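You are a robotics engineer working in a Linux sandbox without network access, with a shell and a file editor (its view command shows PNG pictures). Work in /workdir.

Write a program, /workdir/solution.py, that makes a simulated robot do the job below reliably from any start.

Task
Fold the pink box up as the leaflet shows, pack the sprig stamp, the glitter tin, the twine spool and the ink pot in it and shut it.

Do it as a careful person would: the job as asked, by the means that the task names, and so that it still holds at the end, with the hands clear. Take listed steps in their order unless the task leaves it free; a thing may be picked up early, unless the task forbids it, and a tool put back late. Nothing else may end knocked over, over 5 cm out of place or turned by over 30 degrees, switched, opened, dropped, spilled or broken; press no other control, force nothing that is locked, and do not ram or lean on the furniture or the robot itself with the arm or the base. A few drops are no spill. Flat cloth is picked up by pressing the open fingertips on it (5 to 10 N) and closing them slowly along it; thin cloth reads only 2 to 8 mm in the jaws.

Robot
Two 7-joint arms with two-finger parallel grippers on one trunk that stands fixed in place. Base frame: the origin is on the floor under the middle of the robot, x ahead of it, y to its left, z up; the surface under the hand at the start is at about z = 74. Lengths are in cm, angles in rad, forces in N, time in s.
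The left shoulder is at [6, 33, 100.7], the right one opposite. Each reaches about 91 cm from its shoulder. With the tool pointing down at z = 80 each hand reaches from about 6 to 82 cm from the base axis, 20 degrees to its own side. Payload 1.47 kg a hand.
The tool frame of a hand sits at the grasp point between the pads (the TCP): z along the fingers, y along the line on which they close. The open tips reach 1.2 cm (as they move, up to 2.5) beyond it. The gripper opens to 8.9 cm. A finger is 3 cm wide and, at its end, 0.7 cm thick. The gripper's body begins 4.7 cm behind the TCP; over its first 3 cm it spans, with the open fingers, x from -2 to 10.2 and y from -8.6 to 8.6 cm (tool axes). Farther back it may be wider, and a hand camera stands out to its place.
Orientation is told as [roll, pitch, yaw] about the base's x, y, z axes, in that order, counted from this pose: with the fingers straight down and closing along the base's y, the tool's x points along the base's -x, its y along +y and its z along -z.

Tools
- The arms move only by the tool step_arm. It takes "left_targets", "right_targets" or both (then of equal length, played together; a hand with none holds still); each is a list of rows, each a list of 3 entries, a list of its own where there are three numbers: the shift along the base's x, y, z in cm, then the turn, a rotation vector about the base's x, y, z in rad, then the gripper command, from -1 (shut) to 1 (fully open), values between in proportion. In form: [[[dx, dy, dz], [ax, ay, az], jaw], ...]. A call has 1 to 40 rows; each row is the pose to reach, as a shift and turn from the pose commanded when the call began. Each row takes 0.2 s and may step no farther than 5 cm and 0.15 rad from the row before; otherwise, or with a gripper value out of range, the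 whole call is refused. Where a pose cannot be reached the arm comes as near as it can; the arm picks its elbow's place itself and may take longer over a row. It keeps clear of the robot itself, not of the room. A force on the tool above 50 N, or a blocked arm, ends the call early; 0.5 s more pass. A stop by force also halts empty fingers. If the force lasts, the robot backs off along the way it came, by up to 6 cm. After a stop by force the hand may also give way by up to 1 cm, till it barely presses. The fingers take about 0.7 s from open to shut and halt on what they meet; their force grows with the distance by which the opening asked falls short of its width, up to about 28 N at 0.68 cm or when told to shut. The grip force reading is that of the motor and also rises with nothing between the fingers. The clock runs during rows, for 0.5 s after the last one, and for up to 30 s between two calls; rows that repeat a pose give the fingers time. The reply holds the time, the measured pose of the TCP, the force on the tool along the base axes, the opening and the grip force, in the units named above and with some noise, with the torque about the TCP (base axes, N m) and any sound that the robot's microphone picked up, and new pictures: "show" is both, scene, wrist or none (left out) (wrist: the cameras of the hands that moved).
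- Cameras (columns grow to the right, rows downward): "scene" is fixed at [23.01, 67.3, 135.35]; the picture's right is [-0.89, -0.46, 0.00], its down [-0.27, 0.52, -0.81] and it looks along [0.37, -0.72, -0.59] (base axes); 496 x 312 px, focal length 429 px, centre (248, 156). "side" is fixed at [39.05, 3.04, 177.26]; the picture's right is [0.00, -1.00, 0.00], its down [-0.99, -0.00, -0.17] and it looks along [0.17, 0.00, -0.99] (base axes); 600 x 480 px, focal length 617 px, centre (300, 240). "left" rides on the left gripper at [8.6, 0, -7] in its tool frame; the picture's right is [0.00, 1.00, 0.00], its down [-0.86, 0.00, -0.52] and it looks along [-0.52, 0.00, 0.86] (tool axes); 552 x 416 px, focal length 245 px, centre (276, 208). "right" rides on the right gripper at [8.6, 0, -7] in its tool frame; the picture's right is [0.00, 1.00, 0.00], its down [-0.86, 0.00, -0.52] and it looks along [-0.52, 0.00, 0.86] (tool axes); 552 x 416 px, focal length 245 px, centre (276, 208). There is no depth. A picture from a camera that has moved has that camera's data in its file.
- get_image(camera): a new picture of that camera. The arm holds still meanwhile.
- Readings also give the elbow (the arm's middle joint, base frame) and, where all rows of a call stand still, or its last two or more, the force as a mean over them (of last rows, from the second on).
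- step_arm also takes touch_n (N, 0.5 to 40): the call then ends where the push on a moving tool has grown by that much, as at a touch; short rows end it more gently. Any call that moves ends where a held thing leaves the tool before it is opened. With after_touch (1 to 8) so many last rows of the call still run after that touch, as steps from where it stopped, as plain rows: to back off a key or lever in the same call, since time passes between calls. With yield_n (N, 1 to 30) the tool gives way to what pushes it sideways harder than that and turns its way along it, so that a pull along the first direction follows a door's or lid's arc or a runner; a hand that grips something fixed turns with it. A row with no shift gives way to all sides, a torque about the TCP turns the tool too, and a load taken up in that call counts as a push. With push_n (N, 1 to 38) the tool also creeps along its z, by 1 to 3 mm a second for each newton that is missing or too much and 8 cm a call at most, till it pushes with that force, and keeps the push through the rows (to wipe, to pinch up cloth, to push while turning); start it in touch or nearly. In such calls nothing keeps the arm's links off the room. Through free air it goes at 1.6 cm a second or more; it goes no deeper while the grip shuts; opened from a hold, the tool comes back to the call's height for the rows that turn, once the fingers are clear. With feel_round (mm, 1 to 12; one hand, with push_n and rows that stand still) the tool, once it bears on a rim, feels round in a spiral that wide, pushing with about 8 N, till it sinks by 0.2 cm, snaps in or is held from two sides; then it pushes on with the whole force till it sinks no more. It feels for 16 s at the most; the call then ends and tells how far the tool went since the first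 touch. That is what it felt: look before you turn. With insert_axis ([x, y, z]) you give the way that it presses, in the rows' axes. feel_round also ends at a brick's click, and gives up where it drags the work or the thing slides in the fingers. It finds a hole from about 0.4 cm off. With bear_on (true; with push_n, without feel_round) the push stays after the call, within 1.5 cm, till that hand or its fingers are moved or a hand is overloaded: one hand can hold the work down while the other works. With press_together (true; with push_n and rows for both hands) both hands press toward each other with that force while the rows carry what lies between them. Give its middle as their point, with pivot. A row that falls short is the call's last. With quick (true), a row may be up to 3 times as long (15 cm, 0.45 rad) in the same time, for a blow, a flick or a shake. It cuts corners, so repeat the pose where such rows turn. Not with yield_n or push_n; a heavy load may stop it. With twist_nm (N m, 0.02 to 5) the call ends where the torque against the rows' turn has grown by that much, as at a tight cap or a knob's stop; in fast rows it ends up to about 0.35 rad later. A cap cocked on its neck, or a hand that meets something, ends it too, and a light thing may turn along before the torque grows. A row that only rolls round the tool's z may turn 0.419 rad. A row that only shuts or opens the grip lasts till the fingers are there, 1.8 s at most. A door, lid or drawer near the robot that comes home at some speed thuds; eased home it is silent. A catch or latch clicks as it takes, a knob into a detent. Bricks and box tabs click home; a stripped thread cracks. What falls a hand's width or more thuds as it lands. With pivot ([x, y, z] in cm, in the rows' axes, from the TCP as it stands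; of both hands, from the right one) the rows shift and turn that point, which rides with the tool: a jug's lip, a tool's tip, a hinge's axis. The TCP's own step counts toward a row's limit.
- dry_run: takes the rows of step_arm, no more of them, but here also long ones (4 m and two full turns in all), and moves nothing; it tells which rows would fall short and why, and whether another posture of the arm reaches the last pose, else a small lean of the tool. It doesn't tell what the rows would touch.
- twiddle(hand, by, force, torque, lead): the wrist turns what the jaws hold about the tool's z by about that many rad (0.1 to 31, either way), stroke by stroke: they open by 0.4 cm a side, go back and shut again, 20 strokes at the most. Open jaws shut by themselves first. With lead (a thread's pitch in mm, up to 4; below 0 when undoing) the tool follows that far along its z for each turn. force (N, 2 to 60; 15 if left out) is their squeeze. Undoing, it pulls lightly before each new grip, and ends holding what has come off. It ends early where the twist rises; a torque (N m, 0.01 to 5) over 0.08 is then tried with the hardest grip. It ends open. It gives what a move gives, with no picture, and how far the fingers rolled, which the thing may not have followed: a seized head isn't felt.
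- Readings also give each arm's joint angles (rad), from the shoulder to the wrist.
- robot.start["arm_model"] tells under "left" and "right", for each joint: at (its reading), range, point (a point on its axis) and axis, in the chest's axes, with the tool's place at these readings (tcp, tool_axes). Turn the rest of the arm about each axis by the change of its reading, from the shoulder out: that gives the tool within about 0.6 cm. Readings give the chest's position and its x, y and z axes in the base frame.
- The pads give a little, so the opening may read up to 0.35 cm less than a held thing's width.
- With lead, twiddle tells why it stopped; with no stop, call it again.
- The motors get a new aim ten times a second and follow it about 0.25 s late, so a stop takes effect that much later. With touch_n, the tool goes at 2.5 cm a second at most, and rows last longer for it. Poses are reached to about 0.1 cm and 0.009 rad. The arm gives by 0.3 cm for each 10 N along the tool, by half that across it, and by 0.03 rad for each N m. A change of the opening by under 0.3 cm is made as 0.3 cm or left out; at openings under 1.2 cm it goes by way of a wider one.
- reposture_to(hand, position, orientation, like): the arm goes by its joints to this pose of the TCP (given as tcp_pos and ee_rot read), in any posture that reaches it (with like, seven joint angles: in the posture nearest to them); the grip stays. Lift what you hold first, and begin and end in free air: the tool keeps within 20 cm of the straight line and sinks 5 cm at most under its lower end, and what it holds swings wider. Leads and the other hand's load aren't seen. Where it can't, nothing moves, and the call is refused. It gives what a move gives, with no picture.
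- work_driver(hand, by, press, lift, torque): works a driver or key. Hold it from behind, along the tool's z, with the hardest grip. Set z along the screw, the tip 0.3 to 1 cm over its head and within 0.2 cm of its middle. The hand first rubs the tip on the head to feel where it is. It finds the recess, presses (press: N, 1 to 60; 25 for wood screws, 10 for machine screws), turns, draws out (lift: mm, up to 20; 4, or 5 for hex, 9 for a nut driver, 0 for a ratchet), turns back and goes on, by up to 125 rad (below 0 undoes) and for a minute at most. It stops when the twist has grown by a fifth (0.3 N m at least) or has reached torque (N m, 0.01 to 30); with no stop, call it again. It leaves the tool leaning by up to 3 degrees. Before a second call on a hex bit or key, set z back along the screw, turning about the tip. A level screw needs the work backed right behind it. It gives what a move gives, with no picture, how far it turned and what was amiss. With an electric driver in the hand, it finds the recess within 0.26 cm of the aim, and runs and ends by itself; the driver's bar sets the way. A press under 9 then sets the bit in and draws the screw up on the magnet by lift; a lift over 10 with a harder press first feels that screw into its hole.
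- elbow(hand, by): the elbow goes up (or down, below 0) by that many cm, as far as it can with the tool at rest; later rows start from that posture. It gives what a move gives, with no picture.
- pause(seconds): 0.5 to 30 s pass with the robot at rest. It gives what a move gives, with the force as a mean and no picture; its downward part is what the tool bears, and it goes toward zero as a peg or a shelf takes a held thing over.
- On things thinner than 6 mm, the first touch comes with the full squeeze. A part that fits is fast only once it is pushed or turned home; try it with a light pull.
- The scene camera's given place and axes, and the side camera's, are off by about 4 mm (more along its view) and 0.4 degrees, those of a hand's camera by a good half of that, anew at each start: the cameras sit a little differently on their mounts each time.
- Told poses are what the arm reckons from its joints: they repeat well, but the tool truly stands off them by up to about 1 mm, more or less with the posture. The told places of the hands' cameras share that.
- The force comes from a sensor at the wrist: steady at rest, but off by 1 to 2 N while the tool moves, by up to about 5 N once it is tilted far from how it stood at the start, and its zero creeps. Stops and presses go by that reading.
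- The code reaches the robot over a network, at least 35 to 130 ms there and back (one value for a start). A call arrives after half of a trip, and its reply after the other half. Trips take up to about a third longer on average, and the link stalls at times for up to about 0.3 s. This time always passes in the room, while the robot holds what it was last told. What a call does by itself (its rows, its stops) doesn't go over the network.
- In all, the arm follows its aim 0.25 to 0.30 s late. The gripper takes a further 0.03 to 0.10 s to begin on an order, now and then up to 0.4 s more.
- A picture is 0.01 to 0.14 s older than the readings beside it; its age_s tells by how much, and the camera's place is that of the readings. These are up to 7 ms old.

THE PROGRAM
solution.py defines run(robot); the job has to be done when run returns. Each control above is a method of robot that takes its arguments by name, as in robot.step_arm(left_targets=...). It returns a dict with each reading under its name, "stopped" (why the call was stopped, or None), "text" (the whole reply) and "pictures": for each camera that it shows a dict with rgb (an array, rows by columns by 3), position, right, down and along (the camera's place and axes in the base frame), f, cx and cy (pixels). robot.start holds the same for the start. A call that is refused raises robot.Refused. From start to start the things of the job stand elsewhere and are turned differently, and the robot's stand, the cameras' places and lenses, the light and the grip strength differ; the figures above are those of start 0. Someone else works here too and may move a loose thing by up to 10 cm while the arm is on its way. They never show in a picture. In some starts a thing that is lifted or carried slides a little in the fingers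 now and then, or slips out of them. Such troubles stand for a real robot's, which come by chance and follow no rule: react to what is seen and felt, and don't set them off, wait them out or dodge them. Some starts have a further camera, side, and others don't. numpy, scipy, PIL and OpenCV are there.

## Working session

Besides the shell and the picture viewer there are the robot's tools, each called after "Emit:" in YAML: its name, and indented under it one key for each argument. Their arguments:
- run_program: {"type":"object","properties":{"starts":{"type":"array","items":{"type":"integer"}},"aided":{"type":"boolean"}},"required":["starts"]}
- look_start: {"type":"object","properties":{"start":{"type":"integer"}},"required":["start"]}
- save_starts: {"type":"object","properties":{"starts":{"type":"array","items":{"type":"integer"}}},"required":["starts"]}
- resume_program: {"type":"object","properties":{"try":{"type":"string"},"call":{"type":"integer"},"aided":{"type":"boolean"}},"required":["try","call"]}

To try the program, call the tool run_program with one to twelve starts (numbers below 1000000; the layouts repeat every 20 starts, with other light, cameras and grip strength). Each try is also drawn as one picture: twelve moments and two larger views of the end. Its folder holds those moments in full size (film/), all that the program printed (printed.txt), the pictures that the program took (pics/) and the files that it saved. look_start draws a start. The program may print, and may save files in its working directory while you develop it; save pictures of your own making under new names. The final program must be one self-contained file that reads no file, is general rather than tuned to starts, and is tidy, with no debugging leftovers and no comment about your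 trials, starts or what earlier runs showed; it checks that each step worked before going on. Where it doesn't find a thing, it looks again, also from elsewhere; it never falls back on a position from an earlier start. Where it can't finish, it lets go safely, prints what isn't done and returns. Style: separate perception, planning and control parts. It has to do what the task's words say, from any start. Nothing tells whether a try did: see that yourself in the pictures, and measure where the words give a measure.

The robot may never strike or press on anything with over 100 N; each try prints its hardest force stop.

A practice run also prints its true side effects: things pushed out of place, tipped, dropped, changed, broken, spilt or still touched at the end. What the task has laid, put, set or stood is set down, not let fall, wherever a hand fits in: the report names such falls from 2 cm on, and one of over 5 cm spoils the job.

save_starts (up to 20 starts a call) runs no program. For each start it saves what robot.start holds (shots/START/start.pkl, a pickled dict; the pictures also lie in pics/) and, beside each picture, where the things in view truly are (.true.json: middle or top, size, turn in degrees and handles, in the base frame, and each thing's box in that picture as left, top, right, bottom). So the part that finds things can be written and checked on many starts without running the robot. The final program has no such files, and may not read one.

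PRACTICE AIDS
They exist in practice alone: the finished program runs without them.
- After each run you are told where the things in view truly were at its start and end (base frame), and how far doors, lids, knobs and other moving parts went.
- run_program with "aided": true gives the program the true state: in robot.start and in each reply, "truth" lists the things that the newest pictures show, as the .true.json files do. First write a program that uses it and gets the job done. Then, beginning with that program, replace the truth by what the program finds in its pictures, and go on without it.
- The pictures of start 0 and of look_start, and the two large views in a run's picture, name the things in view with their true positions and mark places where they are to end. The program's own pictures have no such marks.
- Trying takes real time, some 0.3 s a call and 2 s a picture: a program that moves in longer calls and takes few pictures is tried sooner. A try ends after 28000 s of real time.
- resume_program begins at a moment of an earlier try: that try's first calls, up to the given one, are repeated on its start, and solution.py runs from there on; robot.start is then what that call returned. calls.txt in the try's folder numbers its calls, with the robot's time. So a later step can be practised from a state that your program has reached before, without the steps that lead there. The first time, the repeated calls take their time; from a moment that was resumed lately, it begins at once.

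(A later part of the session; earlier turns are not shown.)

```bash
cd /workdir && cat dev/lib0.py
```

```text
import numpy as np, json, pickle
from scipy.spatial.transform import Rotation as Rot
from PIL import Image
np.set_printoptions(precision=2, suppress=True, linewidth=160)
R0 = np.diag([-1.0, 1.0, -1.0])
def rot_of(rpy): return Rot.from_euler('xyz', rpy).as_matrix() @ R0
def rpy_of(R): return Rot.from_matrix(R @ R0).as_euler('xyz')
def rv(v): return Rot.from_rotvec(v).as_matrix()
def A(*a): return np.array(a, float)
def jaw_of(w): return float(np.clip(w / 8.9 * 2 - 1, -1, 1))
def fk(m, q):
    R = np.eye(3); t = np.zeros(3); P = []; Z = []
    for p, a, q0, qi in zip(m['point'], m['axis'], m['at'], q):
        p = R @ p + t; a = R @ a; a /= np.linalg.norm(a); P.append(p); Z.append(a)
        r = rv(a * (qi - q0)); R = r @ R; t = r @ (t - p) + p
    tcp = R @ m['tcp'] + t; P = np.array(P); Z = np.array(Z)
    return tcp + [0, 0, 100.7], R @ np.array(m['tool_axes']).T, np.vstack([np.cross(Z, tcp - P).T, Z.T])
class Bot:
    def give(s, h):
        J = fk(s.model[h], s.last[h + '_joint angles'])[2][:3, :4]
        return J @ np.diag(0.01 / A(1250, 1200, 750, 810)) @ J.T + 0.025 * np.eye(3)
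    def __init__(s, robot):
        s.model = robot.start.get('arm_model') or pickle.load(open('/workdir/shots/1/start.pkl', 'rb'))['arm_model']
        s.r = robot; s.last = robot.start; s.cmd = {}; s.n = 0; s.truth = {}
        for h in ('left', 'right'):
            s.cmd[h] = [s.pos(h), s.rot(h), jaw_of(s.last[h + '_opening'] + 0.02)]
            if s.last[h + '_opening'] < 0.2: s.cmd[h][2] = -1.0
        s.note(s.last)
    def note(s, rep):
        if 'left_tcp_pos' in rep: s.last = rep
        for t in rep.get('truth', []) or []: s.truth[t['name']] = t
        return rep
    def pos(s, h): return np.array(s.last[h + '_tcp_pos'], float)
    def rot(s, h): return rot_of(s.last[h + '_ee_rot'])
    def force(s, h): return np.array(s.last[h + '_wrist_force'], float)
    def sync(s, h): s.cmd[h][:2] = [s.pos(h), s.rot(h)]
    def go(s, left=None, right=None, step=4.5, turn=0.14, **kw):
        """each: list of (pos, R, jaw) waypoints, None entries keep"""
        W = {h: w for h, w in (('left', left), ('right', right)) if w is not None}
        W = {h: ([w] if isinstance(w, tuple) else w) for h, w in W.items()}
        n = max(len(w) for w in W.values())
        cur = {h: list(s.cmd[h]) for h in W}; rows = {h: [] for h in W}
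        for i in range(n):
            nxt = {}; k = 1
            for h, w in W.items():
                t = w[min(i, len(w) - 1)]
                nxt[h] = [c if v is None else v for v, c in zip(t, cur[h])]
                k = max(k, int(np.ceil(np.linalg.norm(nxt[h][0] - cur[h][0]) / step - 1e-6)), int(np.ceil(Rot.from_matrix(nxt[h][1] @ cur[h][1].T).magnitude() / turn - 1e-6)))
            for h in W:
                v = Rot.from_matrix(nxt[h][1] @ cur[h][1].T).as_rotvec()
                for j in range(1, k + 1):
                    rows[h].append([cur[h][0] + (nxt[h][0] - cur[h][0]) * j / k, rv(v * j / k) @ cur[h][1], nxt[h][2]])
            cur = nxt
        N = len(next(iter(rows.values())))
        for a in range(0, N, 40):
            args = dict(kw)
            if a + 40 < N: args.pop('show', None)
            for h in W:
                p0, r0, _ = s.cmd[h]
                args[h + '_targets'] = [[(p - p0).tolist(), Rot.from_matrix(r @ r0.T).as_rotvec().tolist(), float(j)] for p, r, j in rows[h][a:a + 40]]
            rep = s.note(s.r.step_arm(**args))
            for h in W:
                s.cmd[h] = list(rows[h][a:a + 40][-1])
                if not rep['stopped']:
                    with open('log.jsonl', 'a') as fh: fh.write(json.dumps(dict(h=h, cp=s.cmd[h][0].tolist(), cr=s.cmd[h][1].tolist(), p=s.pos(h).tolist(), r=s.rot(h).tolist(), f=rep[h + '_wrist_force'], m=rep[h + '_moment'], q=rep[h + '_joint angles'], w=rep[h + '_opening'], jaw=s.cmd[h][2])) + '\n')
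                if rep['stopped'] or 'push_n' in kw or np.linalg.norm(s.pos(h) - s.cmd[h][0] - s.give(h) @ s.force(h)) > 1.5: 
                    if not rep['stopped'] and 'push_n' not in kw: print('  short', h, s.pos(h), s.cmd[h][0], extra(rep))
                    s.sync(h)
            if rep['stopped']:
                
                if 'as much as was asked' not in rep['stopped']: print('  stopped:', rep['stopped'][:200])
                break
        return rep
    def shot(s, cam, name=None):
        rep = s.note(s.r.get_image(camera=cam)); p = rep['pictures'][cam]
        if name: pickle.dump((p, s.last if 'left_tcp_pos' in s.last else None), open(name + '.pkl', 'wb')); Image.fromarray(np.asarray(p['rgb'], np.uint8)).save(name + '.png')
        return p
    def angles(s):
        return ' '.join(f"{n[9:].replace('right ','R').replace('left ','L').replace(' ','_')}={t['now']:.0f}" for n, t in s.truth.items() if 'now' in t and n.startswith('pink box') and abs(t['now']) > 0.6)
    def box(s):
        t = s.truth['pink box']; return np.array(t['centre']), np.radians(t['yaw'])
def extra(rep):
    keys = ('time_s', 'left_', 'right_', 'chest', 'truth', 'left joints allow', 'right joints allow')
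    return ' | '.join(l for l in rep['text'].split('\n') if not l.startswith(keys) and 'as much as was asked' not in l)[:300]
def reach(w): return 1.2 + np.sqrt(5.5 ** 2 - (w / 2 - 0.9) ** 2) - 4.204
def unit(v): v = np.array(v, float); return v / np.linalg.norm(v)
sin = lambda d: np.sin(np.radians(d)); cos = lambda d: np.cos(np.radians(d))
class Frame:
    def __init__(s, c, yaw):
        s.o = A(c[0], c[1], 74.0); ev = A(-np.sin(yaw), np.cos(yaw), 0); eu = A(ev[1], -ev[0], 0)
        if eu[0] < 0: eu = -eu
        s.M = np.stack([eu, ev, A(0, 0, 1)], 1)
        s.F, s.L = ('left', 'right') if ev[1] < 0 else ('right', 'left')
    def p(s, q): return s.o + s.M @ np.array(q, float)
    def inv(s, p): return s.M.T @ (p - s.o)
    def R(s, z, x):
        z = unit(s.M @ np.array(z, float)); x = s.M @ np.array(x, float); x = unit(x - z * (x @ z))
        return np.stack([x, np.cross(z, x), z], 1)
    def pose(s, tip, z, x, w=0.0, n=None):
        """tip: middle between the finger tips, or (with n) the pad edge of the finger whose pad faces n"""
        R = s.R(z, x); p = s.p(tip) - R[:, 2] * reach(w)
        if n is not None: p = p + R[:, 1] * np.sign(R[:, 1] @ (s.M @ np.array(n, float))) * w / 2
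        return (p, R, jaw_of(w))
PIV = {'back wall': (0, 8.17), 'front wall': (0, -8.15), 'right side': (8.65, 0), 'left side': (-8.65, 0)}
FLAT = {'lid': (0, 12.67), 'lid flap': (0, 27.97), 'left lid wing': (-8.2, 20.35), 'right lid wing': (8.2, 20.35), 'wall top': (0, -12.64), 'inner wall': (0, -13.33),
        'left back ear': (-10.98, 7.82), 'right back ear': (10.98, 7.82), 'left front ear': (-10.98, -7.82), 'right front ear': (10.98, -7.82)}
def frame_of(b):
    c, yaw = b.box(); P, Q = [(0, 0)], [c[:2]]
    for n, q in {**PIV, **FLAT}.items():
        t = b.truth.get('pink box ' + n)
        if t and t['pivot'][2] < 74.25: P.append(q); Q.append(t['pivot'][:2])
    P, Q = np.array(P, float), np.array(Q, float)
    if len(P) >= 3:
        a, d = P - P.mean(0), Q - Q.mean(0); y = np.arctan2((a[:, 0] * d[:, 1] - a[:, 1] * d[:, 0]).sum(), (a * d).sum())
        yaw = yaw + np.clip((y - yaw + np.pi) % (2 * np.pi) - np.pi, -0.009, 0.009)
        c = Q.mean(0) - np.array([[np.cos(yaw), -np.sin(yaw)], [np.sin(yaw), np.cos(yaw)]]) @ P.mean(0)
    return Frame(c, yaw)

X = (-1, 0, 0); DN = (0, 0, -1)
class Lab:
    def __init__(s, robot, fr=None):
        s.b = Bot(robot); s.f = fr or frame_of(s.b); s.F, s.L = s.f.F, s.f.L; s.r = robot
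    def go(s, h, w, **k): return s.b.go(**{h: w}, **k)
    def tip(s, h, n=None):
        w = s.b.last[h + '_opening']; R = s.b.rot(h); p = s.b.pos(h) + R[:, 2] * reach(w)
        if n is not None: p = p - R[:, 1] * np.sign(R[:, 1] @ (s.f.M @ np.array(n, float))) * w / 2
        return s.f.inv(p)
    def st(s, t, h, n=None):
        o = s.L if h == s.F else s.F
        print(t, 'tip', s.tip(h, n), 'f', np.round(s.f.M.T @ s.b.force(h), 1), 'other', np.round(s.f.M.T @ s.b.force(o), 1), extra(s.b.last))
    def wait(s, t=0.5): s.b.note(s.r.pause(seconds=t))
    def look(s, cam='side', name=None):
        s.b.truth = {k: v for k, v in s.b.truth.items() if 'now' not in v}
        s.b.shot(cam, name); print('   ', s.b.angles(), '| box', np.round(s.f.inv(np.array(s.b.truth['pink box']['centre'])), 1), s.b.truth['pink box']['yaw'], s.b.truth['pink box']['tilt'])
    def refit(s, cam='side', name=None):
        s.look(cam, name); g = frame_of(s.b); s.f.o, s.f.M = g.o, g.M
    def shift(s, h, d, n=2, **k): return s.go(h, [(s.b.cmd[h][0] + s.f.M @ np.array(d, float), None, None)] * n, **k)
    def hold(s, h, u, v, z, x=X, w=0.0, press=0.3):
        s.go(h, [s.f.pose((u, v, 7), z, x, w), s.f.pose((u, v, 1.3), z, x, w)])
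        s.go(h, s.f.pose((u, v, -1), z, x, w), touch_n=4, step=0.3); s.shift(h, (0, 0, -press), 3); s.st('hold', h)

def loaded(l, h, pose, F): return (pose[0] - l.b.give(h) @ (l.f.M @ np.array(F, float)), pose[1], pose[2])
class Flap:
    """hinge point (u, v), outward direction, length; camera side x"""
    def __init__(s, l, h, H, o, L, x, w=8.89, tilt=3.5):
        s.l, s.h, s.L, s.x, s.w = l, h, L, x, w; s.H = A(H[0], H[1], 0); s.o = A(o[0], o[1], 0)
        s.z = -s.o * sin(tilt) - A(0, 0, cos(tilt))
    def P(s, d, z, fo=0, fz=0):
        p = s.l.f.pose(s.H + s.o * d + A(0, 0, z), s.z, s.x, s.w, -s.o)
        return loaded(s.l, s.h, p, s.o * fo + A(0, 0, fz)) if fo or fz else p
    def arc(s, th, r, dz=0, N=0): return s.P(r * cos(th) + 0.15 * sin(th), 0.1 + r * sin(th) - dz, N * cos(th), N * sin(th))
    def path(s, th, h=1.0): return s.arc(th, s.L, min(h, s.L * sin(th))) if th <= 90 else s.arc(th, s.L - h)
    def st(s, t):
        l = s.l; q = l.tip(s.h, -s.o) - s.H; F = l.f.M.T @ l.b.force(s.h); o = l.L if s.h == l.F else l.F
        print(t, f'd {q @ s.o:.2f} z {q[2]:.2f} r {np.hypot(q @ s.o, q[2] - 0.1):.2f} fo {F @ s.o:.1f} fz {F[2]:.1f} hold', np.round(l.f.M.T @ l.b.force(o), 1), extra(l.b.last))
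    def fo(s): return (s.l.f.M.T @ s.l.b.force(s.h)) @ s.o
    def come(s, z=9): s.l.go(s.h, [s.P(s.L + 0.9, z), s.P(s.L + 0.9, 1.5), s.P(s.L + 0.9, 0.7), s.P(s.L + 0.9, 0.35)])
    def lift(s, N=6, top=35):
        go = lambda w, **k: s.l.go(s.h, w, **k)
        go([s.P(s.L + 0.8, 0.15), s.P(s.L + 0.7, 0.05, 0, 1), s.P(s.L + 0.3, 0.05, 1, 1), s.P(s.L, 0.05, 1, 1), s.P(s.L, 0.05, N / 2, 1)] + [s.P(s.L, 0.05, N + 1, 1)] * 3); s.st('edge')
        e = 0
        while s.fo() < N and e < 0.8: e += max(0.1, (N + 1 - s.fo()) * 0.06); go([s.P(s.L - e, 0.05, N + 1, 1)] * 3); s.st('edge')
        go([s.arc(th, s.L - e, 0, N) for th in (1, 3, 6, 10, 15, 20, 25, 30, 35, 40) if th < top] + [s.arc(top, s.L - e, 0, N)] * 2); s.st('lifted')
        return s.fo() > 0.8
    def drop(s, top=35): s.l.go(s.h, [s.P(s.L + 0.7, s.L * sin(top)), s.P(s.L + 0.7, 0.8), s.P(s.L + 0.7, 0.3)])
    def fold(s, T, start=10): s.l.go(s.h, [s.path(th) for th in range(start, T, 10)] + [s.path(T)] * 3); s.st(f'fold {T}')
    def back(s, T, to=40): s.l.go(s.h, [s.path(th) for th in range(T, to - 1, -10)])
def press(l, h, u, v, z, x=X, w=0.0, N=20, top=7, at=0.3):
    zz = at + 0.17 * abs(np.hypot(z[0], z[1]) / np.linalg.norm(z)) / 0.55
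    P = lambda k: l.f.pose((u, v, k), z, x, w)
    l.go(h, [P(top), P(zz + 1.5), P(zz + 0.7), P(zz + 0.3)])
    l.go(h, [P(zz + 0.1)] + [loaded(l, h, P(zz), (0, 0, N * k)) for k in (0.1, 0.3, 0.6, 1, 1, 1)]); l.st('hold', h)
def twist(R, h):
    q = Rot.from_matrix(R @ R0).as_quat(); a = 2 * np.arctan2(q[2], q[3]); sg = 1 if h == 'left' else -1
    return sg * ((sg * a + 0.7) % (2 * np.pi) - 0.7)
def travel(l, h, pose, top=None):
    p0, r0, _ = l.b.cmd[h]; p1, r1, j = pose
    a0, a1 = twist(r0, h), twist(r1, h)
    s0, s1 = (Rot.from_matrix(rv((0, 0, -a)) @ r @ R0).as_rotvec() for a, r in ((a0, r0), (a1, r1)))
    n = int(max(abs(a1 - a0) / 0.5, 1)) + 1
    return l.go(h, [(p0 + (p1 - p0) * t, rv((0, 0, a0 + (a1 - a0) * t)) @ rv(s0 + (s1 - s0) * t) @ R0, j) for t in np.linspace(0, 1, n + 1)[1:]])
def over(l, h, pose, up=14):
    p = l.b.cmd[h][0]; top = 74 + up
    if p[2] < top: l.go(h, (A(p[0], p[1], top), None, None))
    travel(l, h, (A(pose[0][0], pose[0][1], max(top, pose[0][2])), pose[1], pose[2]))
class Leaf:
    def __init__(s, l, h, H, o, L, x, w=8.89):
        s.l, s.h, s.L, s.x, s.w = l, h, L, x, w; s.H = A(H[0], H[1], 0); s.o = A(o[0], o[1], 0); s.z0 = 0.03
    def P(s, d, z, fo=0, fz=0, lean=2.5, w=None):
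        p = s.l.f.pose(s.H + s.o * d + A(0, 0, z), -s.o * sin(lean) - A(0, 0, cos(lean)), s.x, s.w if w is None else w, -s.o)
        return loaded(s.l, s.h, p, s.o * fo + A(0, 0, fz)) if fo or fz else p
    def at(s): q = s.l.tip(s.h, -s.o) - s.H; return q @ s.o, q[2]
    def force(s): F = s.l.f.M.T @ s.l.b.force(s.h); return F @ s.o, F[2]
    def st(s, t):
        l = s.l; o = l.L if s.h == l.F else l.F
        print(t, 'd %.2f z %.2f' % s.at(), 'fo %.1f fz %.1f' % s.force(), 'other', np.round(l.f.M.T @ l.b.force(o), 1), extra(l.b.last))
    def go(s, w): return s.l.go(s.h, w)
    def come(s, gap=0.6): over(s.l, s.h, s.P(s.L + gap, 3)); s.go([s.P(s.L + gap, 2), s.P(s.L + gap, 1.0)])
    def lift(s, top=35, ot=0.4, gap=0.6, curl=0.0):
        s.go([s.P(s.L + gap, 0.5), s.P(s.L + gap, 0.2)] + [s.P(s.L + gap, 0.03, 0, 4)] * 3); z = s.at()[1]; r = s.L - ot
        s.go([s.P(d, z, 0, 2.5) for d in (s.L + 0.3, s.L + 0.05, (s.L + r) / 2, r, r, r)]); s.st('edge')
        k = lambda th: r + (ot - 0.2) * min(1, th / 35) - curl * (th / 40) ** 2
        s.go([s.P(k(th) * cos(th) + 0.1 * sin(th), z + k(th) * sin(th)) for th in [t for t in (1, 3, 8, 14, 20, 27, 35) if t < top] + [top] * 3]); s.st('lifted')
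        return s.force()[0] > 0.8
    def path(s, th, h=1.0, lean=2.5):
        if th <= 90: return s.P(s.L * cos(th) + 0.15 * sin(th), max(0.3, 0.1 + s.L * sin(th) - h), lean=lean)
        return s.P((s.L - h) * cos(th) + 0.15 * sin(th), 0.15 + (s.L - h) * sin(th) - 0.15 * cos(th), lean=lean)
def ear(l, h, su, sv, T=153):
    s = Leaf(l, h, (su * (10.9 if sv < 0 else 11.95), sv * 7.82), (0, sv), 5.68 if sv < 0 else 5.18, X)
    s.come(); l.refit()
    if not s.lift(): raise Exception('no lift')
    s.go([s.P(s.L + 0.6, 3), s.P(s.L + 0.6, 1), s.P(s.L + 0.6, 0.4)])
    ln = lambda th: 2.5 + 17 * min(1, max(0, th - 90) / 50)
    s.go([s.path(th, lean=ln(th)) for th in list(range(10, T, 10)) + [T] * 2]); s.st('fold'); l.wait(12)
    s.go([s.path(th, lean=20) for th in (140, 125, 110, 95)] + [s.P(1.5, 5.5, lean=15), s.P(1.5, 9, lean=10)])
def hold(l, h, u, v, sv, N=20):
    z = (0, -sv * sin(35), -cos(35))
    over(l, h, l.f.pose((u, v, 7), z, X)); press(l, h, u, v, z, N=N)
def release(l, h, up=6):
    p = l.b.pos(h); l.go(h, [(p, None, None)] * 2 + [(p + A(0, 0, 0.5), None, None), (p + A(0, 0, up), None, None)])
def side_pose(l, h, su, th, e=3.2, d=4.35, w=8.89, lean=12, N=0):
    dd = A(su * cos(th), 0, sin(th)); ee = A(-su * sin(th), 0, cos(th))
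    tip = A(su * 8.65, -7.82, 0.15) + dd * d + ee * e
    p = l.f.pose(tip, (0, sin(lean), -cos(lean)), (0, 1, 0), w, (-su, 0, 0))
    return loaded(l, h, p, dd * N) if N else p
def both_pose(l, h, su, roll, z=4.5, N=0):
    """finger on side su rests on its back ear; the other is rolled up"""
    p = l.f.pose((su * 5.15 - su * 0.7 * cos(roll), 7.82, z + 0.7 * sin(roll)), (-su * sin(roll), 0, -cos(roll)), (0, 1, 0), 8.89, (-su, 0, 0))
    return loaded(l, h, p, (0, 0, N)) if N else p
def stm(l, t, h): print(t, 'tip', l.tip(h), 'f', np.round(l.f.M.T @ l.b.force(h), 1), 'm', l.f.M.T @ l.b.last[h + '_moment'], extra(l.b.last))
def side(l, su, N=8):
    F = l.F; E = lambda th, **k: side_pose(l, F, su, th, **k)
    over(l, F, E(0, d=5.1, e=7)); l.go(F, [E(0, d=5.1), E(0, d=4.6)])
    for ths in ((0, 5, 10, 20), (30, 40, 50), (60, 70, 80), (85, 90, 91)):
        l.go(F, [E(th, N=N * min(1, 0.2 + th / 60)) for th in ths + (ths[-1],) * 2]); l.st(f'side {ths[-1]}', F, (-su, 0, 0))
    l.look()
def raise_side(l, su, start=0, e=3.2, N=5):
    F = l.F; E = lambda th, **k: side_pose(l, F, su, th, **{'e': e, **k})
    if start == 0: over(l, F, E(0, d=5.1, e=7)); l.go(F, [E(0, d=5.1), E(0, d=4.6)])
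    else: over(l, F, E(start, d=6.5)); l.go(F, [E(start, d=6.0), E(start, d=5.0)])
    l.go(F, [E(th, N=N * min(1, 0.2 + (th - start) / 40), d=4.25) for th in [start, start + 4] + list(range(start + 10, 90, 10)) + [90, 91, 91, 91]]); l.st('side', F, (-su, 0, 0))
def leave_side(l, su, e=3.2):
    E = lambda th, **k: side_pose(l, l.F, su, th, **{'e': e, **k})
    l.go(l.F, [E(th) for th in (85, 75, 65, 55, 48)] + [E(48, d=5.5), E(60, d=8)])
def chain(a, b, c, r=4.17):
    D = lambda t: A(-cos(t), sin(t))
    return A(-8.15, 0.15) + 4.5 * D(a) + 0.68 * D(a + b) + r * D(a + b + c)
def roll_pose(l, v, z, w=4.3, F=(0, 0), pad=False):
    """the inner finger's outer (or pad side) bottom edge at v, z"""
    p = l.f.pose((0, v - w / 2 - (0 if pad else 0.7), z), DN, X, w)
    return loaded(l, l.F, p, (0, F[0], F[1]))
def tilt_pose(l, P, phi, w):
    """inner finger's pad corner at P=(v, z), tool leaning outward by phi"""
    return l.f.pose((0, P[0], P[1]), (0, sin(phi), -cos(phi)), X, w, (0, -1, 0))
def on_inner(a, b, c, phi, rho=3.0):
    t = a + b + c; m = A(-sin(t), -cos(t)); n = A(cos(phi), sin(phi)); up = A(-sin(phi), cos(phi))
    return chain(a, b, c, rho) + m * (0.15 - min(0, 0.7 * n @ m, (1.37 * n + 0.85 * up) @ m))
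def front_lift(l):
    F = l.F; s = Leaf(l, F, (0, -8.15), (0, -1), 9.5, X)
    s.come(); l.refit(F)
    s.lift(40, 0.4, 0.6, 0.7); l.wait(2); l.look(F)
    s.go([s.P(10.3, 5), s.P(10.3, 1), s.P(10.3, 0.4)]); l.look(F)
    def way(a):
        b, c = 0.8 * a, 0.6 * a; t = a + b + c
        e = chain(a, b, c, 4.3) - A(0, 1.0) if t <= 90 else chain(a, b, c, 3.3)
        return s.P(-8.15 - e[0] + 0.15 * sin(t) - 0.3 * max(0, 1 - t / 90), max(0.3, e[1]))
    for seg in ((0, 3, 6, 10, 14, 18, 22), (26, 30, 35, 40), (45, 50, 55)):
        s.go([way(a) for a in seg + seg[-1:] * 2]); s.st(f'way {seg[-1]}'); l.look(F)
    l.wait(5)
    s.go([way(a) for a in (45, 35, 25)] + [s.P(10.3, 4.5)]); l.look(F)
def front_roll(l):
    F, L, b, f = l.F, l.L, l.b, l.f
    def st(t):
        print(t, 'B', l.tip(F, (0, -1, 0)), 'w', b.last[F + '_opening'], 'f', np.round(f.M.T @ b.force(F), 1), 'grip', b.last[F + '_grasp_force'], 'L', np.round(f.M.T @ b.force(L), 1), extra(b.last))
    W = lambda a, bb, c, w=5.5, phi=25: tilt_pose(l, on_inner(a, bb, c, phi), phi, w)
    p = l.b.cmd[F]; l.go(F, [(p[0] + A(0, 0, 7), None, None)]); l.go(F, [tilt_pose(l, (-19.5, 11), 25, 5.5)] * 3 + [tilt_pose(l, (-19.5, 3.8), 25, 5.5)])
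    for seg in (((22, 15, 12), (28, 20, 16), (34, 25, 20), (40, 30, 25)), ((50, 35, 30), (60, 39, 33), (70, 42, 36)), ((80, 45, 39), (86, 46, 41), (91, 47, 42))):
        l.go(F, [W(*s) for s in seg + seg[-1:] * 2]); st(str(seg[-1])); l.look(F, 'b%d' % seg[-1][0])
    def down(bb, c):
        phi = 0.28 * (179 - bb - c); P = on_inner(91, bb, c, phi)
        return tilt_pose(l, P, phi, (P[0] + 8.3) / cos(phi))
    for seg in (((47, 42),), ((52, 47), (58, 53), (64, 58)), ((70, 63), (76, 69)), ((82, 75), (86, 81)), ((89, 90),)):
        l.go(F, [down(*s) for s in seg + seg[-1:] * 3]); st(str(seg[-1])); l.look(F, 'c%d' % seg[-1][0])
def shut_on(a, b, c, phi=0):
    t = a + b + c; m = A(-sin(t), -cos(t)); n = A(cos(phi), sin(phi)); up = A(-sin(phi), cos(phi))
    h = max(-(s * k * n + z * up) @ m for s in (-1, 1) for k, z in ((0.7, 0), (1.37, 0.85)))
    if t < 80: return chain(a, b, c, 4.3) + A(-1.37 + 0.3 - 0.15 * sin(t), -1.2)
    return chain(a, b, c, np.interp(t, (90, 180, 270), (2.7, 3.1, 3.9))) + m * (0.15 + h)
def shut_pose(l, Q, phi=0): return l.f.pose((0, Q[0], max(0.25, Q[1])), (0, sin(phi), -cos(phi)), X, 0)
def front_roll2(l):
    F, L, b, f = l.F, l.L, l.b, l.f
    s = Leaf(l, F, (0, -8.15), (0, -1), 9.5, X)
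    s.come(); l.refit(F)
    s.lift(40, 0.4, 0.6, 0.7); l.wait(2)
    s.go([s.P(10.3, 5), s.P(11.2, 8)]); l.go(F, [shut_pose(l, (-20, 8))] * 4 + [shut_pose(l, (-20, 1)), shut_pose(l, (-19.3, 0.3))]); l.look(F)
    def st(t): print(t, 'Q', l.tip(F), 'f', np.round(f.M.T @ b.force(F), 1), 'L', np.round(f.M.T @ b.force(L), 1), extra(b.last))
    ph = lambda t: np.interp(t, (0, 60, 150, 200, 240), (0, 12, 15, 12, 0))
    W = lambda *s: shut_pose(l, shut_on(*s, ph(sum(s))), ph(sum(s)))
    for seg in ([(a, 0.45 * a, 0.25 * a) for a in (0, 3, 6, 10, 15, 20, 26)], ((35, 13, 8), (45, 14, 9), (55, 15, 10), (65, 15, 10)), ((75, 16, 10), (85, 16, 10), (91, 18, 11), (91, 30, 12), (91, 42, 12)),
                ((91, 54, 12), (91, 66, 13), (91, 78, 13), (91, 90, 14)), ((91, 91, 25), (91, 91, 36), (91, 91, 48)), ((91, 91, 58), (91, 91, 68)), ((91, 91, 74), (91, 91, 78)), ((91, 91, 82),), ((91, 91, 86),), ((91, 91, 90),), ((91, 91, 94),), ((91, 91, 98),)):
        l.go(F, [W(*s) for s in list(seg) + list(seg[-1:]) * 2]); st(str(seg[-1])); l.look(F, 'b%d' % sum(seg[-1]))
        if 'click' in extra(b.last): break
    l.go(F, [W(91, 91, 80), shut_pose(l, (-4, 2)), shut_pose(l, (-4, 8), 10), shut_pose(l, (-10, 10), 10)]); l.look(F)
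    release(l, L, 8); l.look(F, 'end')
def front_up(l):
    F = l.F; s = Leaf(l, F, (0, -8.15), (0, -1), 9.5, X)
    s.come(); l.refit(F)
    s.lift(40, 0.4, 0.6, 0.7); l.wait(1)
    s.go([s.P(10.3, 5), s.P(10.3, 1), s.P(10.3, 0.4)])
    def way(a):
        b, c = 0.8 * a, 0.6 * a; t = a + b + c
        e = chain(a, b, c, 4.3) - A(0, 1.0) if t <= 90 else chain(a, b, c, 3.3)
        return s.P(-8.15 - e[0] + 0.15 * sin(t) - 0.3 * max(0, 1 - t / 90), max(0.3, e[1]))
    s.go([way(a) for a in (0, 3, 6, 10, 14, 18, 22, 26, 30, 35, 40, 40, 40)]); s.st('way'); l.wait(4)
    s.go([way(a) for a in (30, 22)] + [s.P(10.3, 4.5), s.P(11.5, 9)]); l.look(F)
def front_roll3(l):
    F, L, b, f = l.F, l.L, l.b, l.f
    l.go(F, [shut_pose(l, (-20.5, 9), 15)] * 4 + [shut_pose(l, (-20.5, 2.5), 15)])
    def st(t): print(t, 'Q', l.tip(F), 'f', np.round(f.M.T @ b.force(F), 1), 'L', np.round(f.M.T @ b.force(L), 1), extra(b.last))
    ph = lambda t: np.interp(t, (0, 60, 150, 200, 240), (15, 15, 15, 12, 0))
    def W(*s):
        t = sum(s)
        Q = chain(*s, 4.3) + A(-1.37 - 0.15 * sin(t) + 2 * sin(15), -2.0) if t < 70 else shut_on(*s, ph(t))
        return shut_pose(l, Q, ph(t))
    for seg in (((22, 4, 1), (28, 6, 2), (35, 9, 5), (42, 12, 8), (58, 15, 10), (65, 15, 10)), ((75, 16, 10), (85, 16, 10), (91, 18, 11), (91, 30, 12), (91, 42, 12)),
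                ((91, 54, 12), (91, 66, 13), (91, 78, 13), (91, 90, 14)), ((91, 91, 25), (91, 91, 36), (91, 91, 48)), ((91, 91, 58), (91, 91, 68)), ((91, 91, 74), (91, 91, 78)), ((91, 91, 82),), ((91, 91, 86),), ((91, 91, 90),), ((91, 91, 94),), ((91, 91, 98),)):
        l.go(F, [W(*s) for s in list(seg) + list(seg[-1:]) * 2]); st(str(seg[-1])); l.look(F, 'b%d' % sum(seg[-1]))
        if 'click' in extra(b.last): break
    l.go(F, [W(91, 91, 80), shut_pose(l, (-4, 2)), shut_pose(l, (-4, 8), 10), shut_pose(l, (-10, 10), 10)]); l.look(F)
    release(l, L, 8); l.look(F, 'end')
def front_pinch(l):
    F, L, b, f = l.F, l.L, l.b, l.f
    def st(t):
        print(t, 'B', l.tip(F, (0, -1, 0)), 'w', b.last[F + '_opening'], 'f', np.round(f.M.T @ b.force(F), 1), 'grip', b.last[F + '_grasp_force'], 'L', np.round(f.M.T @ b.force(L), 1), extra(b.last))
    def push(a, w=6.2, rho=3.3):
        P = A(-8.15, 0.15) + rho * A(-cos(a), sin(a)) + 0.15 * A(-sin(a), -cos(a))
        return tilt_pose(l, P + w * A(cos(25), sin(25)), 25, w)
    def up(p, dz): return (p[0] + A(0, 0, dz), p[1], p[2])
    l.go(F, [up(push(35), 8)] * 3 + [push(35)] + [push(a) for a in (45, 55, 65, 75, 85, 90, 90, 90)]); st('pushed'); l.look(F, 'p')
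    def down(bb, c):
        phi = min(25, 0.33 * max(0, 166 - bb - c)); P = on_inner(90, bb, c, phi, np.interp(bb + c, (100, 160), (3.1, 3.2)))
        return tilt_pose(l, P, phi, (P[0] + 8.3) / cos(phi))
    l.go(F, [push(90, w) for w in (5.6, 5.0, 4.4, 4.4)])
    for seg in (((50, 50), (56, 56), (62, 62)), ((68, 68), (74, 74), (79, 79))):
        l.go(F, [down(*s) for s in seg + seg[-1:] * 3]); st(str(seg[-1])); l.look(F, 'c%d' % seg[-1][0])
    for w in (2.0, 1.6, 1.25, 0.6):
        l.go(F, [tilt_pose(l, (-8.3 + max(w, 1), 1.6), 0, max(w, 1))[:2] + (jaw_of(w),)] * 4); st(str(w)); l.look(F, 'd%d' % (10 * w))
        if 'click' in extra(b.last): break
    p = b.cmd[F]; l.go(F, [(None, None, jaw_of(3))] * 4 + [(p[0] + A(0, 0, 7), None, None)]); l.look(F, 'e')
def wedge_pose(l, u, v, z, lean=45, w=8.89): return l.f.pose((u, v, z), (0, -sin(lean), -cos(lean)), X, w, (0, -1, 0))
def float_lid(l, top=27):
    F, L = l.F, l.L
    z = (0, sin(12), -cos(12)); over(l, F, l.f.pose((0, 4, 9), z, X)); press(l, F, 0, 4, z, N=15)
    s = Leaf(l, L, (0, 8.17), (0, 1), 23.5, X); s.come(); l.refit(L)
    s.lift(top, 0.35, 0.6, 0.4); l.look(); l.wait(3)
    s.go([s.P(24.5, 10), s.P(25, 7)]); l.look(); release(l, F, 8); l.refit()
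def lid_down(l, v=18, N=25):
    z = (0, sin(35), -cos(35)); P = lambda k: l.f.pose((0, v, k), z, X)
    l.go(l.F, [P(k) for k in (4, 3, 2.3, 1.7, 1.2, 0.8)] + [loaded(l, l.F, P(0.47), (0, 0, N * k)) for k in (0.2, 0.4, 0.6, 0.8, 1, 1, 1)]); l.st('lid down', l.F)
def start_wing(l, su):
    L = l.L; W = lambda d, z, v=24.3: wedge_pose(l, su * (8.2 + d + 1.55), v, z)
    over(l, L, W(2.5, 8, 29)); l.go(L, [W(2.5, 2, 29), W(2.5, 0.8, 29), W(2.5, 0.8), W(2.5, 0.8)]); l.st('under', L, (0, -1, 0))
    lid_down(l); l.st('on', L, (0, -1, 0)); l.look(L, 'w%d' % su)
    l.go(L, [W(3.1 * cos(th) + 0.15, 3.1 * sin(th) + 0.1 - 1.5) for th in (50, 58, 66, 66, 66)]); l.st('up', L, (0, -1, 0)); l.look(L); l.wait(2)
    l.go(L, [W(2.8, 0.9), W(4.3, 1.2), W(4.3, 6, 28)]); release(l, l.F, 4); l.refit()
def start_flap(l):
    L = l.L; W = lambda d, z, lean=45: wedge_pose(l, 0, 27.97 + d, z, lean)
    over(l, L, W(6, 8)); l.go(L, [W(6, 2), W(6, 0.8), W(2.3, 0.8), W(2.3, 0.8)]); l.st('under', L, (0, -1, 0))
    lid_down(l); l.st('on', L, (0, -1, 0)); l.look(L, 'f')
    l.go(L, [W(2.6 * cos(th) + 0.15, 2.6 * sin(th), ln) for th, ln in ((35, 45), (45, 42), (55, 38), (65, 35), (65, 35), (65, 35))]); l.st('up', L, (0, -1, 0)); l.look(L); l.wait(2)
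    l.go(L, [W(2.6, 1.2, 35), W(4.5, 1.2, 35), W(4.5, 6, 35)]); l.refit()
def fold_leaf(s, T, start=20, hold=12):
    l = s.l; over(l, s.h, s.P(s.L + 0.6, 6), 12); s.go([s.P(s.L + 0.6, 2), s.P(s.L + 0.6, 0.5)])
    ln = lambda th: 2.5 + 17 * min(1, max(0, th - 90) / 50)
    s.go([s.path(th, lean=ln(th)) for th in list(range(start, 100, 10)) + [100] * 2]); s.st('fold 100')
    s.go([s.path(th, lean=ln(th)) for th in list(range(110, T, 10)) + [T] * 3]); s.st('fold'); l.look(s.h); l.wait(hold)
    s.go([s.path(th, lean=20) for th in (140, 125, 110, 95)] + [s.P(1.5, 4, lean=15), s.P(1.5, 8, lean=10)]); l.refit(s.h)
def rock_pose(l, a, w, z=1.8):
    d = A(-7.82 - 8.17, z - 0.15); q = A(8.17, 0.15) + A(d[0] * cos(a) + d[1] * sin(a), -d[0] * sin(a) + d[1] * cos(a))
    return l.f.pose((0, q[0], q[1]), (0, -sin(a), -cos(a)), X, 1.0)[:2] + (jaw_of(w),)
def float_lid(l, top=38):
    F = l.F; P = lambda *a, **k: rock_pose(l, *a, **k)
    over(l, F, P(0, 3, 8)); l.go(F, [P(0, 3, 8), P(0, 3, 4), P(0, 3), P(0, 1.6), P(0, 1.6)] + [P(0, 0.25)] * 4); stm(l, 'grip %.2f %.1f' % (l.b.last[F + '_opening'], l.b.last[F + '_grasp_force']), F)
    l.go(F, [P(a, 0.25) for a in list(range(4, top, 4)) + [top] * 3]); stm(l, 'rocked', F); l.look(); l.wait(3)
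    l.go(F, [P(a, 0.25) for a in list(range(top - 4, 0, -4)) + [0] * 2] + [P(0, 3)] * 3 + [P(0, 3, 8)]); l.refit()
def lid_pt(be, ga, s, off=0.15):
    t = be + ga
    return A(8.17, 0.15) + 4.5 * A(cos(be), sin(be)) + s * A(cos(t), sin(t)) + off * A(sin(t), -cos(t))
def pinch_front(l, w=0.25):
    F = l.F; P = lambda *a, **k: rock_pose(l, *a, **k)
    over(l, F, P(0, 3, 8)); l.go(F, [P(0, 3, 8), P(0, 3, 4), P(0, 3), P(0, 1.6), P(0, 1.6)] + [P(0, w)] * 4)
def unpinch(l):
    P = lambda *a, **k: rock_pose(l, *a, **k)
    l.go(l.F, [P(0, 3)] * 3 + [P(0, 3, 8)])
def back_wall(l):
    L = l.L; pinch_front(l)
    W = lambda be, ln, s=13.6: wedge_pose(l, 0, *lid_pt(be, 0, s), ln)
    over(l, L, wedge_pose(l, 0, 31, 9)); l.go(L, [wedge_pose(l, 0, 31, 0.9), wedge_pose(l, 0, 26.4, 0.9)])
    for seg in (range(6, 50, 5), range(50, 96, 5)):
        l.go(L, [W(be, 45) for be in list(seg) + [seg[-1]] * 2]); l.st('back %d' % seg[-1], L, (0, -1, 0)); l.look()
    l.wait(12)
    l.go(L, [W(be, 45) for be in range(85, 40, -8)] + [W(42, 45, 17.5)]); l.look(); unpinch(l); l.refit()
def lid_pose(l, be, ga, s, ln):
    t = be + ga; m = A(sin(t), -cos(t)); n = A(cos(ln), -sin(ln)); up = A(sin(ln), cos(ln))
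    h = max(-(sg * k * n + z * up) @ m for sg in (-1, 1) for k, z in ((0.7, 0), (1.37, 0.85)))
    q = lid_pt(be, ga, s, 0.15 + h)
    return l.f.pose((0, q[0], q[1]), (0, -sin(ln), -cos(ln)), X, 0)
```

```bash
cd /workdir && cat dev/e18.py; echo ------; cat dev/e17.py; echo -----; cat dev/e12.py; echo ----; cat dev/e10.py; echo; cat dev/pr.sh; tail -60 runs/043_start1/printed.txt | cut -c1-260
```

```text
def run(robot):
    l = Lab(robot); b, f, F, L, go = l.b, l.f, l.F, l.L, l.go
    l.refit(F)
    z = (0, sin(38), -cos(38)); P = lambda v, k, N=0: loaded(l, F, f.pose((0, v, k), z, X), (0, 0, N))
    go(F, [(b.pos(F), None, None), P(-7.6, 6), P(-7.7, 6), P(-7.7, 5.6), P(-7.7, 5.2, 3)] + [P(-7.7, 5.2, 8)] * 3); l.st('guard', F)
    for seg in ([(88, 52), (86, 60), (85, 68), (85, 74)], [(85, 78), (85, 80)], [(85, 82)], [(86, 83)], [(87, 84)]):
        go(L, [lid_pose(l, be, g, 12.5, 25) for be, g in seg + seg[-1:] * 2]); l.st(str(seg[-1]), L); l.look(F, 'g%d' % seg[-1][1])
    p = b.pos(F); go(F, [(p, None, None), P(-7.8, 5.7), P(-8.6, 5.9), P(-11.5, 6), P(-13, 6)]); l.look(F); l.st('off', L)
    for g in (83, 86, 88, 90, 91.5, 93, 94.5, 96):
        go(L, [lid_pose(l, 90, g, 12.5, 25)] * 3); l.st(str(g), L); l.look(F, 'h%d' % g)
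        if abs(b.force(L)[2]) > 16: break
    l.wait(12); l.look(F); release(l, L, 9); l.look(F, 'off'); l.wait(15); l.look(F, 'end'); l.look()
------
def run(robot):
    l = Lab(robot); b, f, F, L, go = l.b, l.f, l.F, l.L, l.go
    l.refit()
    over(l, L, wedge_pose(l, -12, 33, 12))
    float_lid(l)
    print('flap z', b.truth.get('pink box lid flap', {}).get('centre'))
    if b.truth['pink box lid flap']['centre'][2] < 76: return
    over(l, F, f.pose((0, 18, 8), (0, sin(35), -cos(35)), X))
    for su in (-1, 1): start_wing(l, su)
    start_flap(l)
    fold_leaf(Leaf(l, L, (0, 27.97), (0, 1), 3.7, X, 4), 163)
    for su in (-1, 1): fold_leaf(Leaf(l, L, (su * 8.2, 23.8), (su, 0), 3.7, (0, 1, 0), 5), 158)
    release(l, F, 8); l.look()
-----
def run(robot):
    l = Lab(robot); b, f, F, L, go = l.b, l.f, l.F, l.L, l.go
    hold(l, L, 0, 6, 1, N=25); l.refit()
    raise_side(l, 1); l.wait(8); leave_side(l, 1); l.refit()
    raise_side(l, -1); l.look()
    release(l, L, 8); l.refit()
    over(l, L, both_pose(l, L, -1, 12, 7))
    go(L, [both_pose(l, L, -1, 12, z) for z in (6, 5, 4.4, 4.0, 3.8)] + [both_pose(l, L, -1, 12, 3.6, N) for N in (3, 6, 6, 6)]); stm(l, 'L on', L)
    for z in (3.4, 3.2): go(L, [both_pose(l, L, -1, 12, z, 10)] * 3); stm(l, 'L on', L)
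    release(l, F, 6); stm(l, 'F off', L); l.look()
    raise_side(l, 1, 52, 4.7, 3); l.look()
    go(L, [both_pose(l, L, -1, r, 3.2, N) for r, N in ((8, 10), (5, 10), (3, 10), (2, 12), (1, 15), (0, 20), (0, 20), (0, 20))]); stm(l, 'L level', L)
    release(l, F, 6); stm(l, 'F off', L); l.look(); l.look(L, 'L')
    over(l, F, roll_pose(l, -18.3, 4))
----
def run(robot):
    l = Lab(robot); b, f, F, L, go = l.b, l.f, l.F, l.L, l.go
    hold(l, L, 0, 7, 1)
    for su in (-1, 1): ear(l, F, su, -1)
    l.shift(L, (0, 0, 0.8)); go(L, f.pose((0, 22, 12), DN, X, 8.89))
    hold(l, F, 0, -7, -1)
    for su in (-1, 1): ear(l, L, su, 1)
    l.shift(F, (0, 0, 0.8)); go(F, f.pose((0, -18, 12), DN, X, 8.89)); l.look()

#!/bin/bash
d=$(ls -d runs/* | tail -1); cut -c1-230 $d/printed.txt | sed 's/[RL]\(back\|front\)_ear=[0-9]* //g; s/[RL]side=[0-9]* //g; s/\(wall_top\|inner_wall\|front_wall\)=[0-9]* //g'
    wall_top=86 front_wall=89 inner_wall=93 lid_flap=94 lid=44 Rfront_ear=90 Rlid_wing=92 Llid_wing=90 Rside=89 Lside=89 | box [ 0.  -0.   0.2] 176.0 0
guard tip [-0.12 -7.77  5.04] f [-1.6 -0.8 10.9] other [-0.7  0.4  0.7] 
(85, 74) tip [-0.1  -3.08  9.33] f [-1.1  0.6  2.9] other [-1.5 -0.7 10.3] 
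    wall_top=86 lid_flap=94 front_wall=89 inner_wall=93 lid=67 Rfront_ear=90 Rlid_wing=92 Llid_wing=90 Rside=89 Lside=89 | box [-0.1 -0.4  0.1] 176.0 0
(85, 80) tip [ 0.03 -3.37  9.22] f [-4.6 11.4 20.2] other [ 0.5 -4.   8.6] 
    wall_top=86 lid_flap=95 front_wall=89 inner_wall=93 lid=67 Rfront_ear=90 Rlid_wing=92 Llid_wing=90 Rside=89 Lside=89 | box [ 0.1 -0.6  0.1] 176.0 0
(85, 82) tip [-0.03 -3.59  7.76] f [-0.9  0.8  1.9] other [-0.4 -3.8 10.8] 
    lid_flap=106 wall_top=87 lid=75 front_wall=90 inner_wall=92 Rfront_ear=90 Rlid_wing=92 Llid_wing=90 Rside=89 Lside=89 | box [ 0.1 -0.6  0.1] 176.0 0
(86, 83) tip [-0.02 -3.68  7.31] f [-0.8  1.7  2.8] other [-0.3 -3.8 10.7] 
    lid_flap=109 wall_top=87 lid=77 front_wall=90 inner_wall=92 Rfront_ear=90 Rlid_wing=92 Llid_wing=90 Rside=89 Lside=89 | box [ 0.1 -0.6  0.1] 176.0 0
(87, 84) tip [-0.01 -3.86  7.  ] f [-1.1  3.6  4.2] other [-0.2 -4.1 10.6] 
    wall_top=87 lid_flap=114 lid=79 front_wall=89 inner_wall=92 Rfront_ear=90 Rlid_wing=92 Llid_wing=90 Rside=89 Lside=89 | box [ 0.1 -0.6  0.1] 176.0 0
    lid=80 lid_flap=96 wall_top=87 front_wall=89 inner_wall=92 Rlid_wing=92 Llid_wing=90 Rside=89 Lside=89 back_wall=90 | box [ 0.1 -0.7  0.1] 177.0 0
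off tip [-0.05 -3.93  6.85] f [-0.4  0.2  0.8] other [-0.2 -1.1  1.4] 
83 tip [-0.04 -4.23  6.48] f [-0.6  0.1  0.3] other [-0.3 -1.3  1.3] 
    lid=82 lid_flap=96 wall_top=87 front_wall=89 inner_wall=92 Rlid_wing=92 Llid_wing=90 Rside=89 Lside=89 back_wall=90 | box [ 0.1 -0.9  0.1] 177.0 0
86 tip [-0.03 -4.32  5.87] f [-0.4  0.3  0.1] other [-0.2 -1.4  1.4] 
    lid=85 lid_flap=94 wall_top=87 front_wall=89 inner_wall=92 Rlid_wing=92 Llid_wing=90 Rside=89 Lside=89 back_wall=90 | box [ 0.1 -0.9  0.1] 177.0 0
88 tip [-0.02 -4.37  5.47] f [-0.5  0.2  1.3] other [-0.2 -1.4  1.3] 
    lid=87 wall_top=87 lid_flap=94 inner_wall=92 front_wall=89 Rlid_wing=92 Llid_wing=90 Rside=89 Lside=89 back_wall=90 | box [ 0.1 -0.9  0.1] 177.0 0
90 tip [-0.03 -4.38  5.06] f [-0.4 -0.1  1. ] other [-0.1 -1.3  1.4] 
    lid=89 wall_top=87 lid_flap=94 inner_wall=92 front_wall=89 Rlid_wing=92 Llid_wing=90 Rside=89 Lside=89 back_wall=90 | box [ 0.1 -0.9  0.1] 177.0 0
91.5 tip [-0.03 -4.38  4.71] f [-0.6 -0.7  1.2] other [-0.2 -1.2  1.4] 
    lid=91 wall_top=87 lid_flap=94 inner_wall=92 front_wall=89 Rlid_wing=92 Llid_wing=90 Rside=89 Lside=89 back_wall=90 | box [ 0.1 -0.9  0.1] 177.0 0
93 tip [-0.01 -4.37  4.46] f [-0.4  0.   2.3] other [-0.3 -1.2  1.4] 
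    lid=92 wall_top=87 lid_flap=94 inner_wall=92 front_wall=89 Rlid_wing=92 Llid_wing=90 Rside=89 Lside=89 back_wall=90 | box [ 0.1 -0.9  0.1] 177.0 0
94.5 tip [-0.01 -4.37  4.42] f [-1.5  2.1  7. ] other [-0.3 -1.2  1.3] 
    lid=92 wall_top=87 lid_flap=94 inner_wall=92 front_wall=89 Rlid_wing=92 Llid_wing=90 Rside=89 Lside=89 back_wall=91 | box [ 0.1 -0.9  0.1] 177.0 0
96 tip [-0.   -4.4   4.39] f [-2.  3. 10.] other [-0.4 -1.3  1.4] 
    lid=92 wall_top=87 lid_flap=94 inner_wall=92 front_wall=89 Rlid_wing=92 Llid_wing=90 Rside=89 Lside=89 back_wall=91 | box [ 0.1 -1.   0.1] 177.0 0
    lid=92 wall_top=87 lid_flap=94 inner_wall=92 front_wall=89 Rlid_wing=92 Llid_wing=90 Rside=89 Lside=89 back_wall=91 | box [ 0.1 -1.   0.1] 177.0 0
    lid_flap=94 wall_top=87 front_wall=89 inner_wall=92 lid=64 Rlid_wing=92 Llid_wing=90 Rside=89 Lside=89 back_wall=82 | box [ 0.1 -1.   0.1] 177.0 0
    lid_flap=94 wall_top=87 front_wall=89 inner_wall=92 lid=64 Rlid_wing=91 Llid_wing=90 Rside=89 Lside=89 back_wall=82 | box [ 0.1 -1.   0.1] 177.0 0
    lid_flap=94 wall_top=87 front_wall=89 inner_wall=92 lid=64 Rlid_wing=91 Llid_wing=90 Rside=89 Lside=89 back_wall=82 | box [ 0.1 -1.   0.1] 177.0 0
```

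```bash
cd /workdir && python3 -c "
import json
d=json.load(open('shots/1/pics/000_scene.true.json'))
print(type(d))
for t in (d if isinstance(d,list) else d.get('things',d)): print(t)
" | cut -c1-420; ls runs/043_start1 runs/043_start1/film; ls start0/pics
```

```text
<class 'dict'>
{'name': 'pink box', 'centre': [50.2, 6.5, 74.1], 'size': [17.3, 16.3, 0.3], 'yaw': 174.0, 'tilt': 0, 'foot_top_z': [74.0, 74.3], 'box': [252, 161, 305, 202]}
{'name': 'sprig stamp', 'centre': [46.7, -33.4, 75.1], 'size': [4.0, 5.5, 2.2], 'yaw': 28.0, 'tilt': 0, 'foot_top_z': [74.0, 76.2], 'box': [263, 92, 278, 106]}
{'name': 'pink box inside', 'top': [50.2, 6.4, 74.3], 'size': [14.6, 12.6], 'yaw': 174.0}
{'name': 'glitter tin', 'centre': [70.8, 35.1, 75.0], 'size': [4.3, 4.3, 2.0], 'yaw': -50.0, 'tilt': 0, 'foot_top_z': [74.0, 76.0], 'box': [213, 263, 229, 280]}
{'name': 'twine spool', 'centre': [65.7, -11.8, 75.0], 'size': [3.4, 3.4, 2.0], 'yaw': -30.0, 'tilt': 0, 'foot_top_z': [74.0, 76.0], 'box': [224, 137, 234, 147]}
{'name': 'ink pot', 'centre': [83.6, 27.0, 75.0], 'size': [3.6, 3.6, 2.1], 'yaw': -155.0, 'tilt': 0, 'foot_top_z': [74.0, 76.1], 'box': [169, 241, 183, 255]}
{'name': 'pink box left lid wing', 'centre': [57.9, -15.0, 74.1], 'handles': [[59.0, -16.1, 74.1]], 'moves': 'turns', 'axis': [-0.11, -0.99, 0.0], 'pivot': [56.2, -14.5, 74.1], 'now': 0.0, 'shut_open': [90.0, 0.0], 'box': [243, 122, 253, 150]}
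{'name': 'pink box lid flap', 'centre': [47.1, -23.1, 74.1], 'handles': [[47.0, -24.1, 74.1]], 'moves': 'turns', 'axis': [-0.99, 0.11, 0.0], 'pivot': [47.3, -21.3, 74.1], 'now': 0.0, 'shut_open': [90.0, 0.0], 'box': [254, 114, 292, 121]}
{'name': 'pink box lid', 'centre': [48.1, -13.7, 74.1], 'moves': 'turns', 'axis': [-0.99, 0.11, 0.0], 'pivot': [48.9, -6.0, 74.1], 'now': 0.0, 'shut_open': [90.0, 0.0], 'box': [253, 121, 298, 152]}
{'name': 'pink box right front ear', 'centre': [40.5, 18.3, 74.1], 'handles': [[41.2, 20.5, 74.1]], 'moves': 'turns', 'axis': [0.99, -0.11, 0.0], 'pivot': [40.2, 15.5, 74.1], 'now': -0.0, 'shut_open': [90.0, 0.0], 'box': [305, 202, 319, 219]}
{'name': 'pink box inner wall', 'centre': [51.9, 22.0, 74.1], 'handles': [[52.0, 23.4, 74.1]], 'moves': 'turns', 'axis': [0.99, -0.11, 0.0], 'pivot': [51.7, 19.8, 74.1], 'now': 0.0, 'shut_open': [90.0, 0.0], 'box': [253, 217, 306, 231]}
{'name': 'pink box left back ear', 'centre': [60.0, -4.9, 74.1], 'handles': [[58.9, -6.7, 74.1]], 'moves': 'turns', 'axis': [-0.99, 0.11, 0.0], 'pivot': [60.3, -2.4, 74.1], 'now': 0.0, 'shut_open': [90.0, 0.0], 'box': [240, 151, 251, 162]}
{'name': 'pink box wall top', 'centre': [51.6, 19.5, 74.1], 'moves': 'turns', 'axis': [0.99, -0.11, 0.0], 'pivot': [51.6, 19.1, 74.1], 'now': -0.0, 'shut_open': [90.0, 0.0], 'box': [253, 215, 305, 217]}
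{'name': 'pink box front wall', 'centre': [51.3, 16.9, 74.1], 'moves': 'turns', 'axis': [0.99, -0.11, 0.0], 'pivot': [51.1, 14.7, 74.1], 'now': -0.0, 'shut_open': [90.0, 0.0], 'box': [251, 202, 307, 216]}
{'name': 'pink box back wall', 'centre': [49.1, -3.8, 74.1], 'moves': 'turns', 'axis': [-0.99, 0.11, 0.0], 'pivot': [49.4, -1.6, 74.1], 'now': -0.0, 'shut_open': [90.0, 0.0], 'box': [252, 151, 300, 162]}
{'name': 'pink box right lid wing', 'centre': [38.2, -12.9, 74.1], 'handles': [[36.9, -13.8, 74.1]], 'moves': 'turns', 'axis': [0.11, 0.99, 0.0], 'pivot': [39.9, -12.8, 74.1], 'now': 0.0, 'shut_open': [90.0, 0.0], 'box': [294, 123, 306, 151]}
runs/043_start1:
calls.txt
end.pkl
end.png
film
film.png
g74.pkl
g74.png
g80.pkl
g80.png
g82.pkl
g82.png
g83.pkl
g83.png
g84.pkl
g84.png
h83.pkl
h83.png
h86.pkl
h86.png
h88.pkl
h88.png
h90.pkl
h90.png
h91.pkl
h91.png
h93.pkl
h93.png
h94.pkl
h94.png
h96.pkl
h96.png
log.jsonl
off.pkl
off.png
pics
printed.txt
solution.py

runs/043_start1/film:
00_461s.png
01_461s.png
02_487s.png
03_487s.png
04_487s.png
05_515s.png
06_515s.png
07_554s.png
08_554s.png
09_554s.png
10_572s.png
11_572s.png
000_left.json
000_left.png
000_right.json
000_right.png
000_scene.json
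000_scene.png
000_side.json
000_side.png
```

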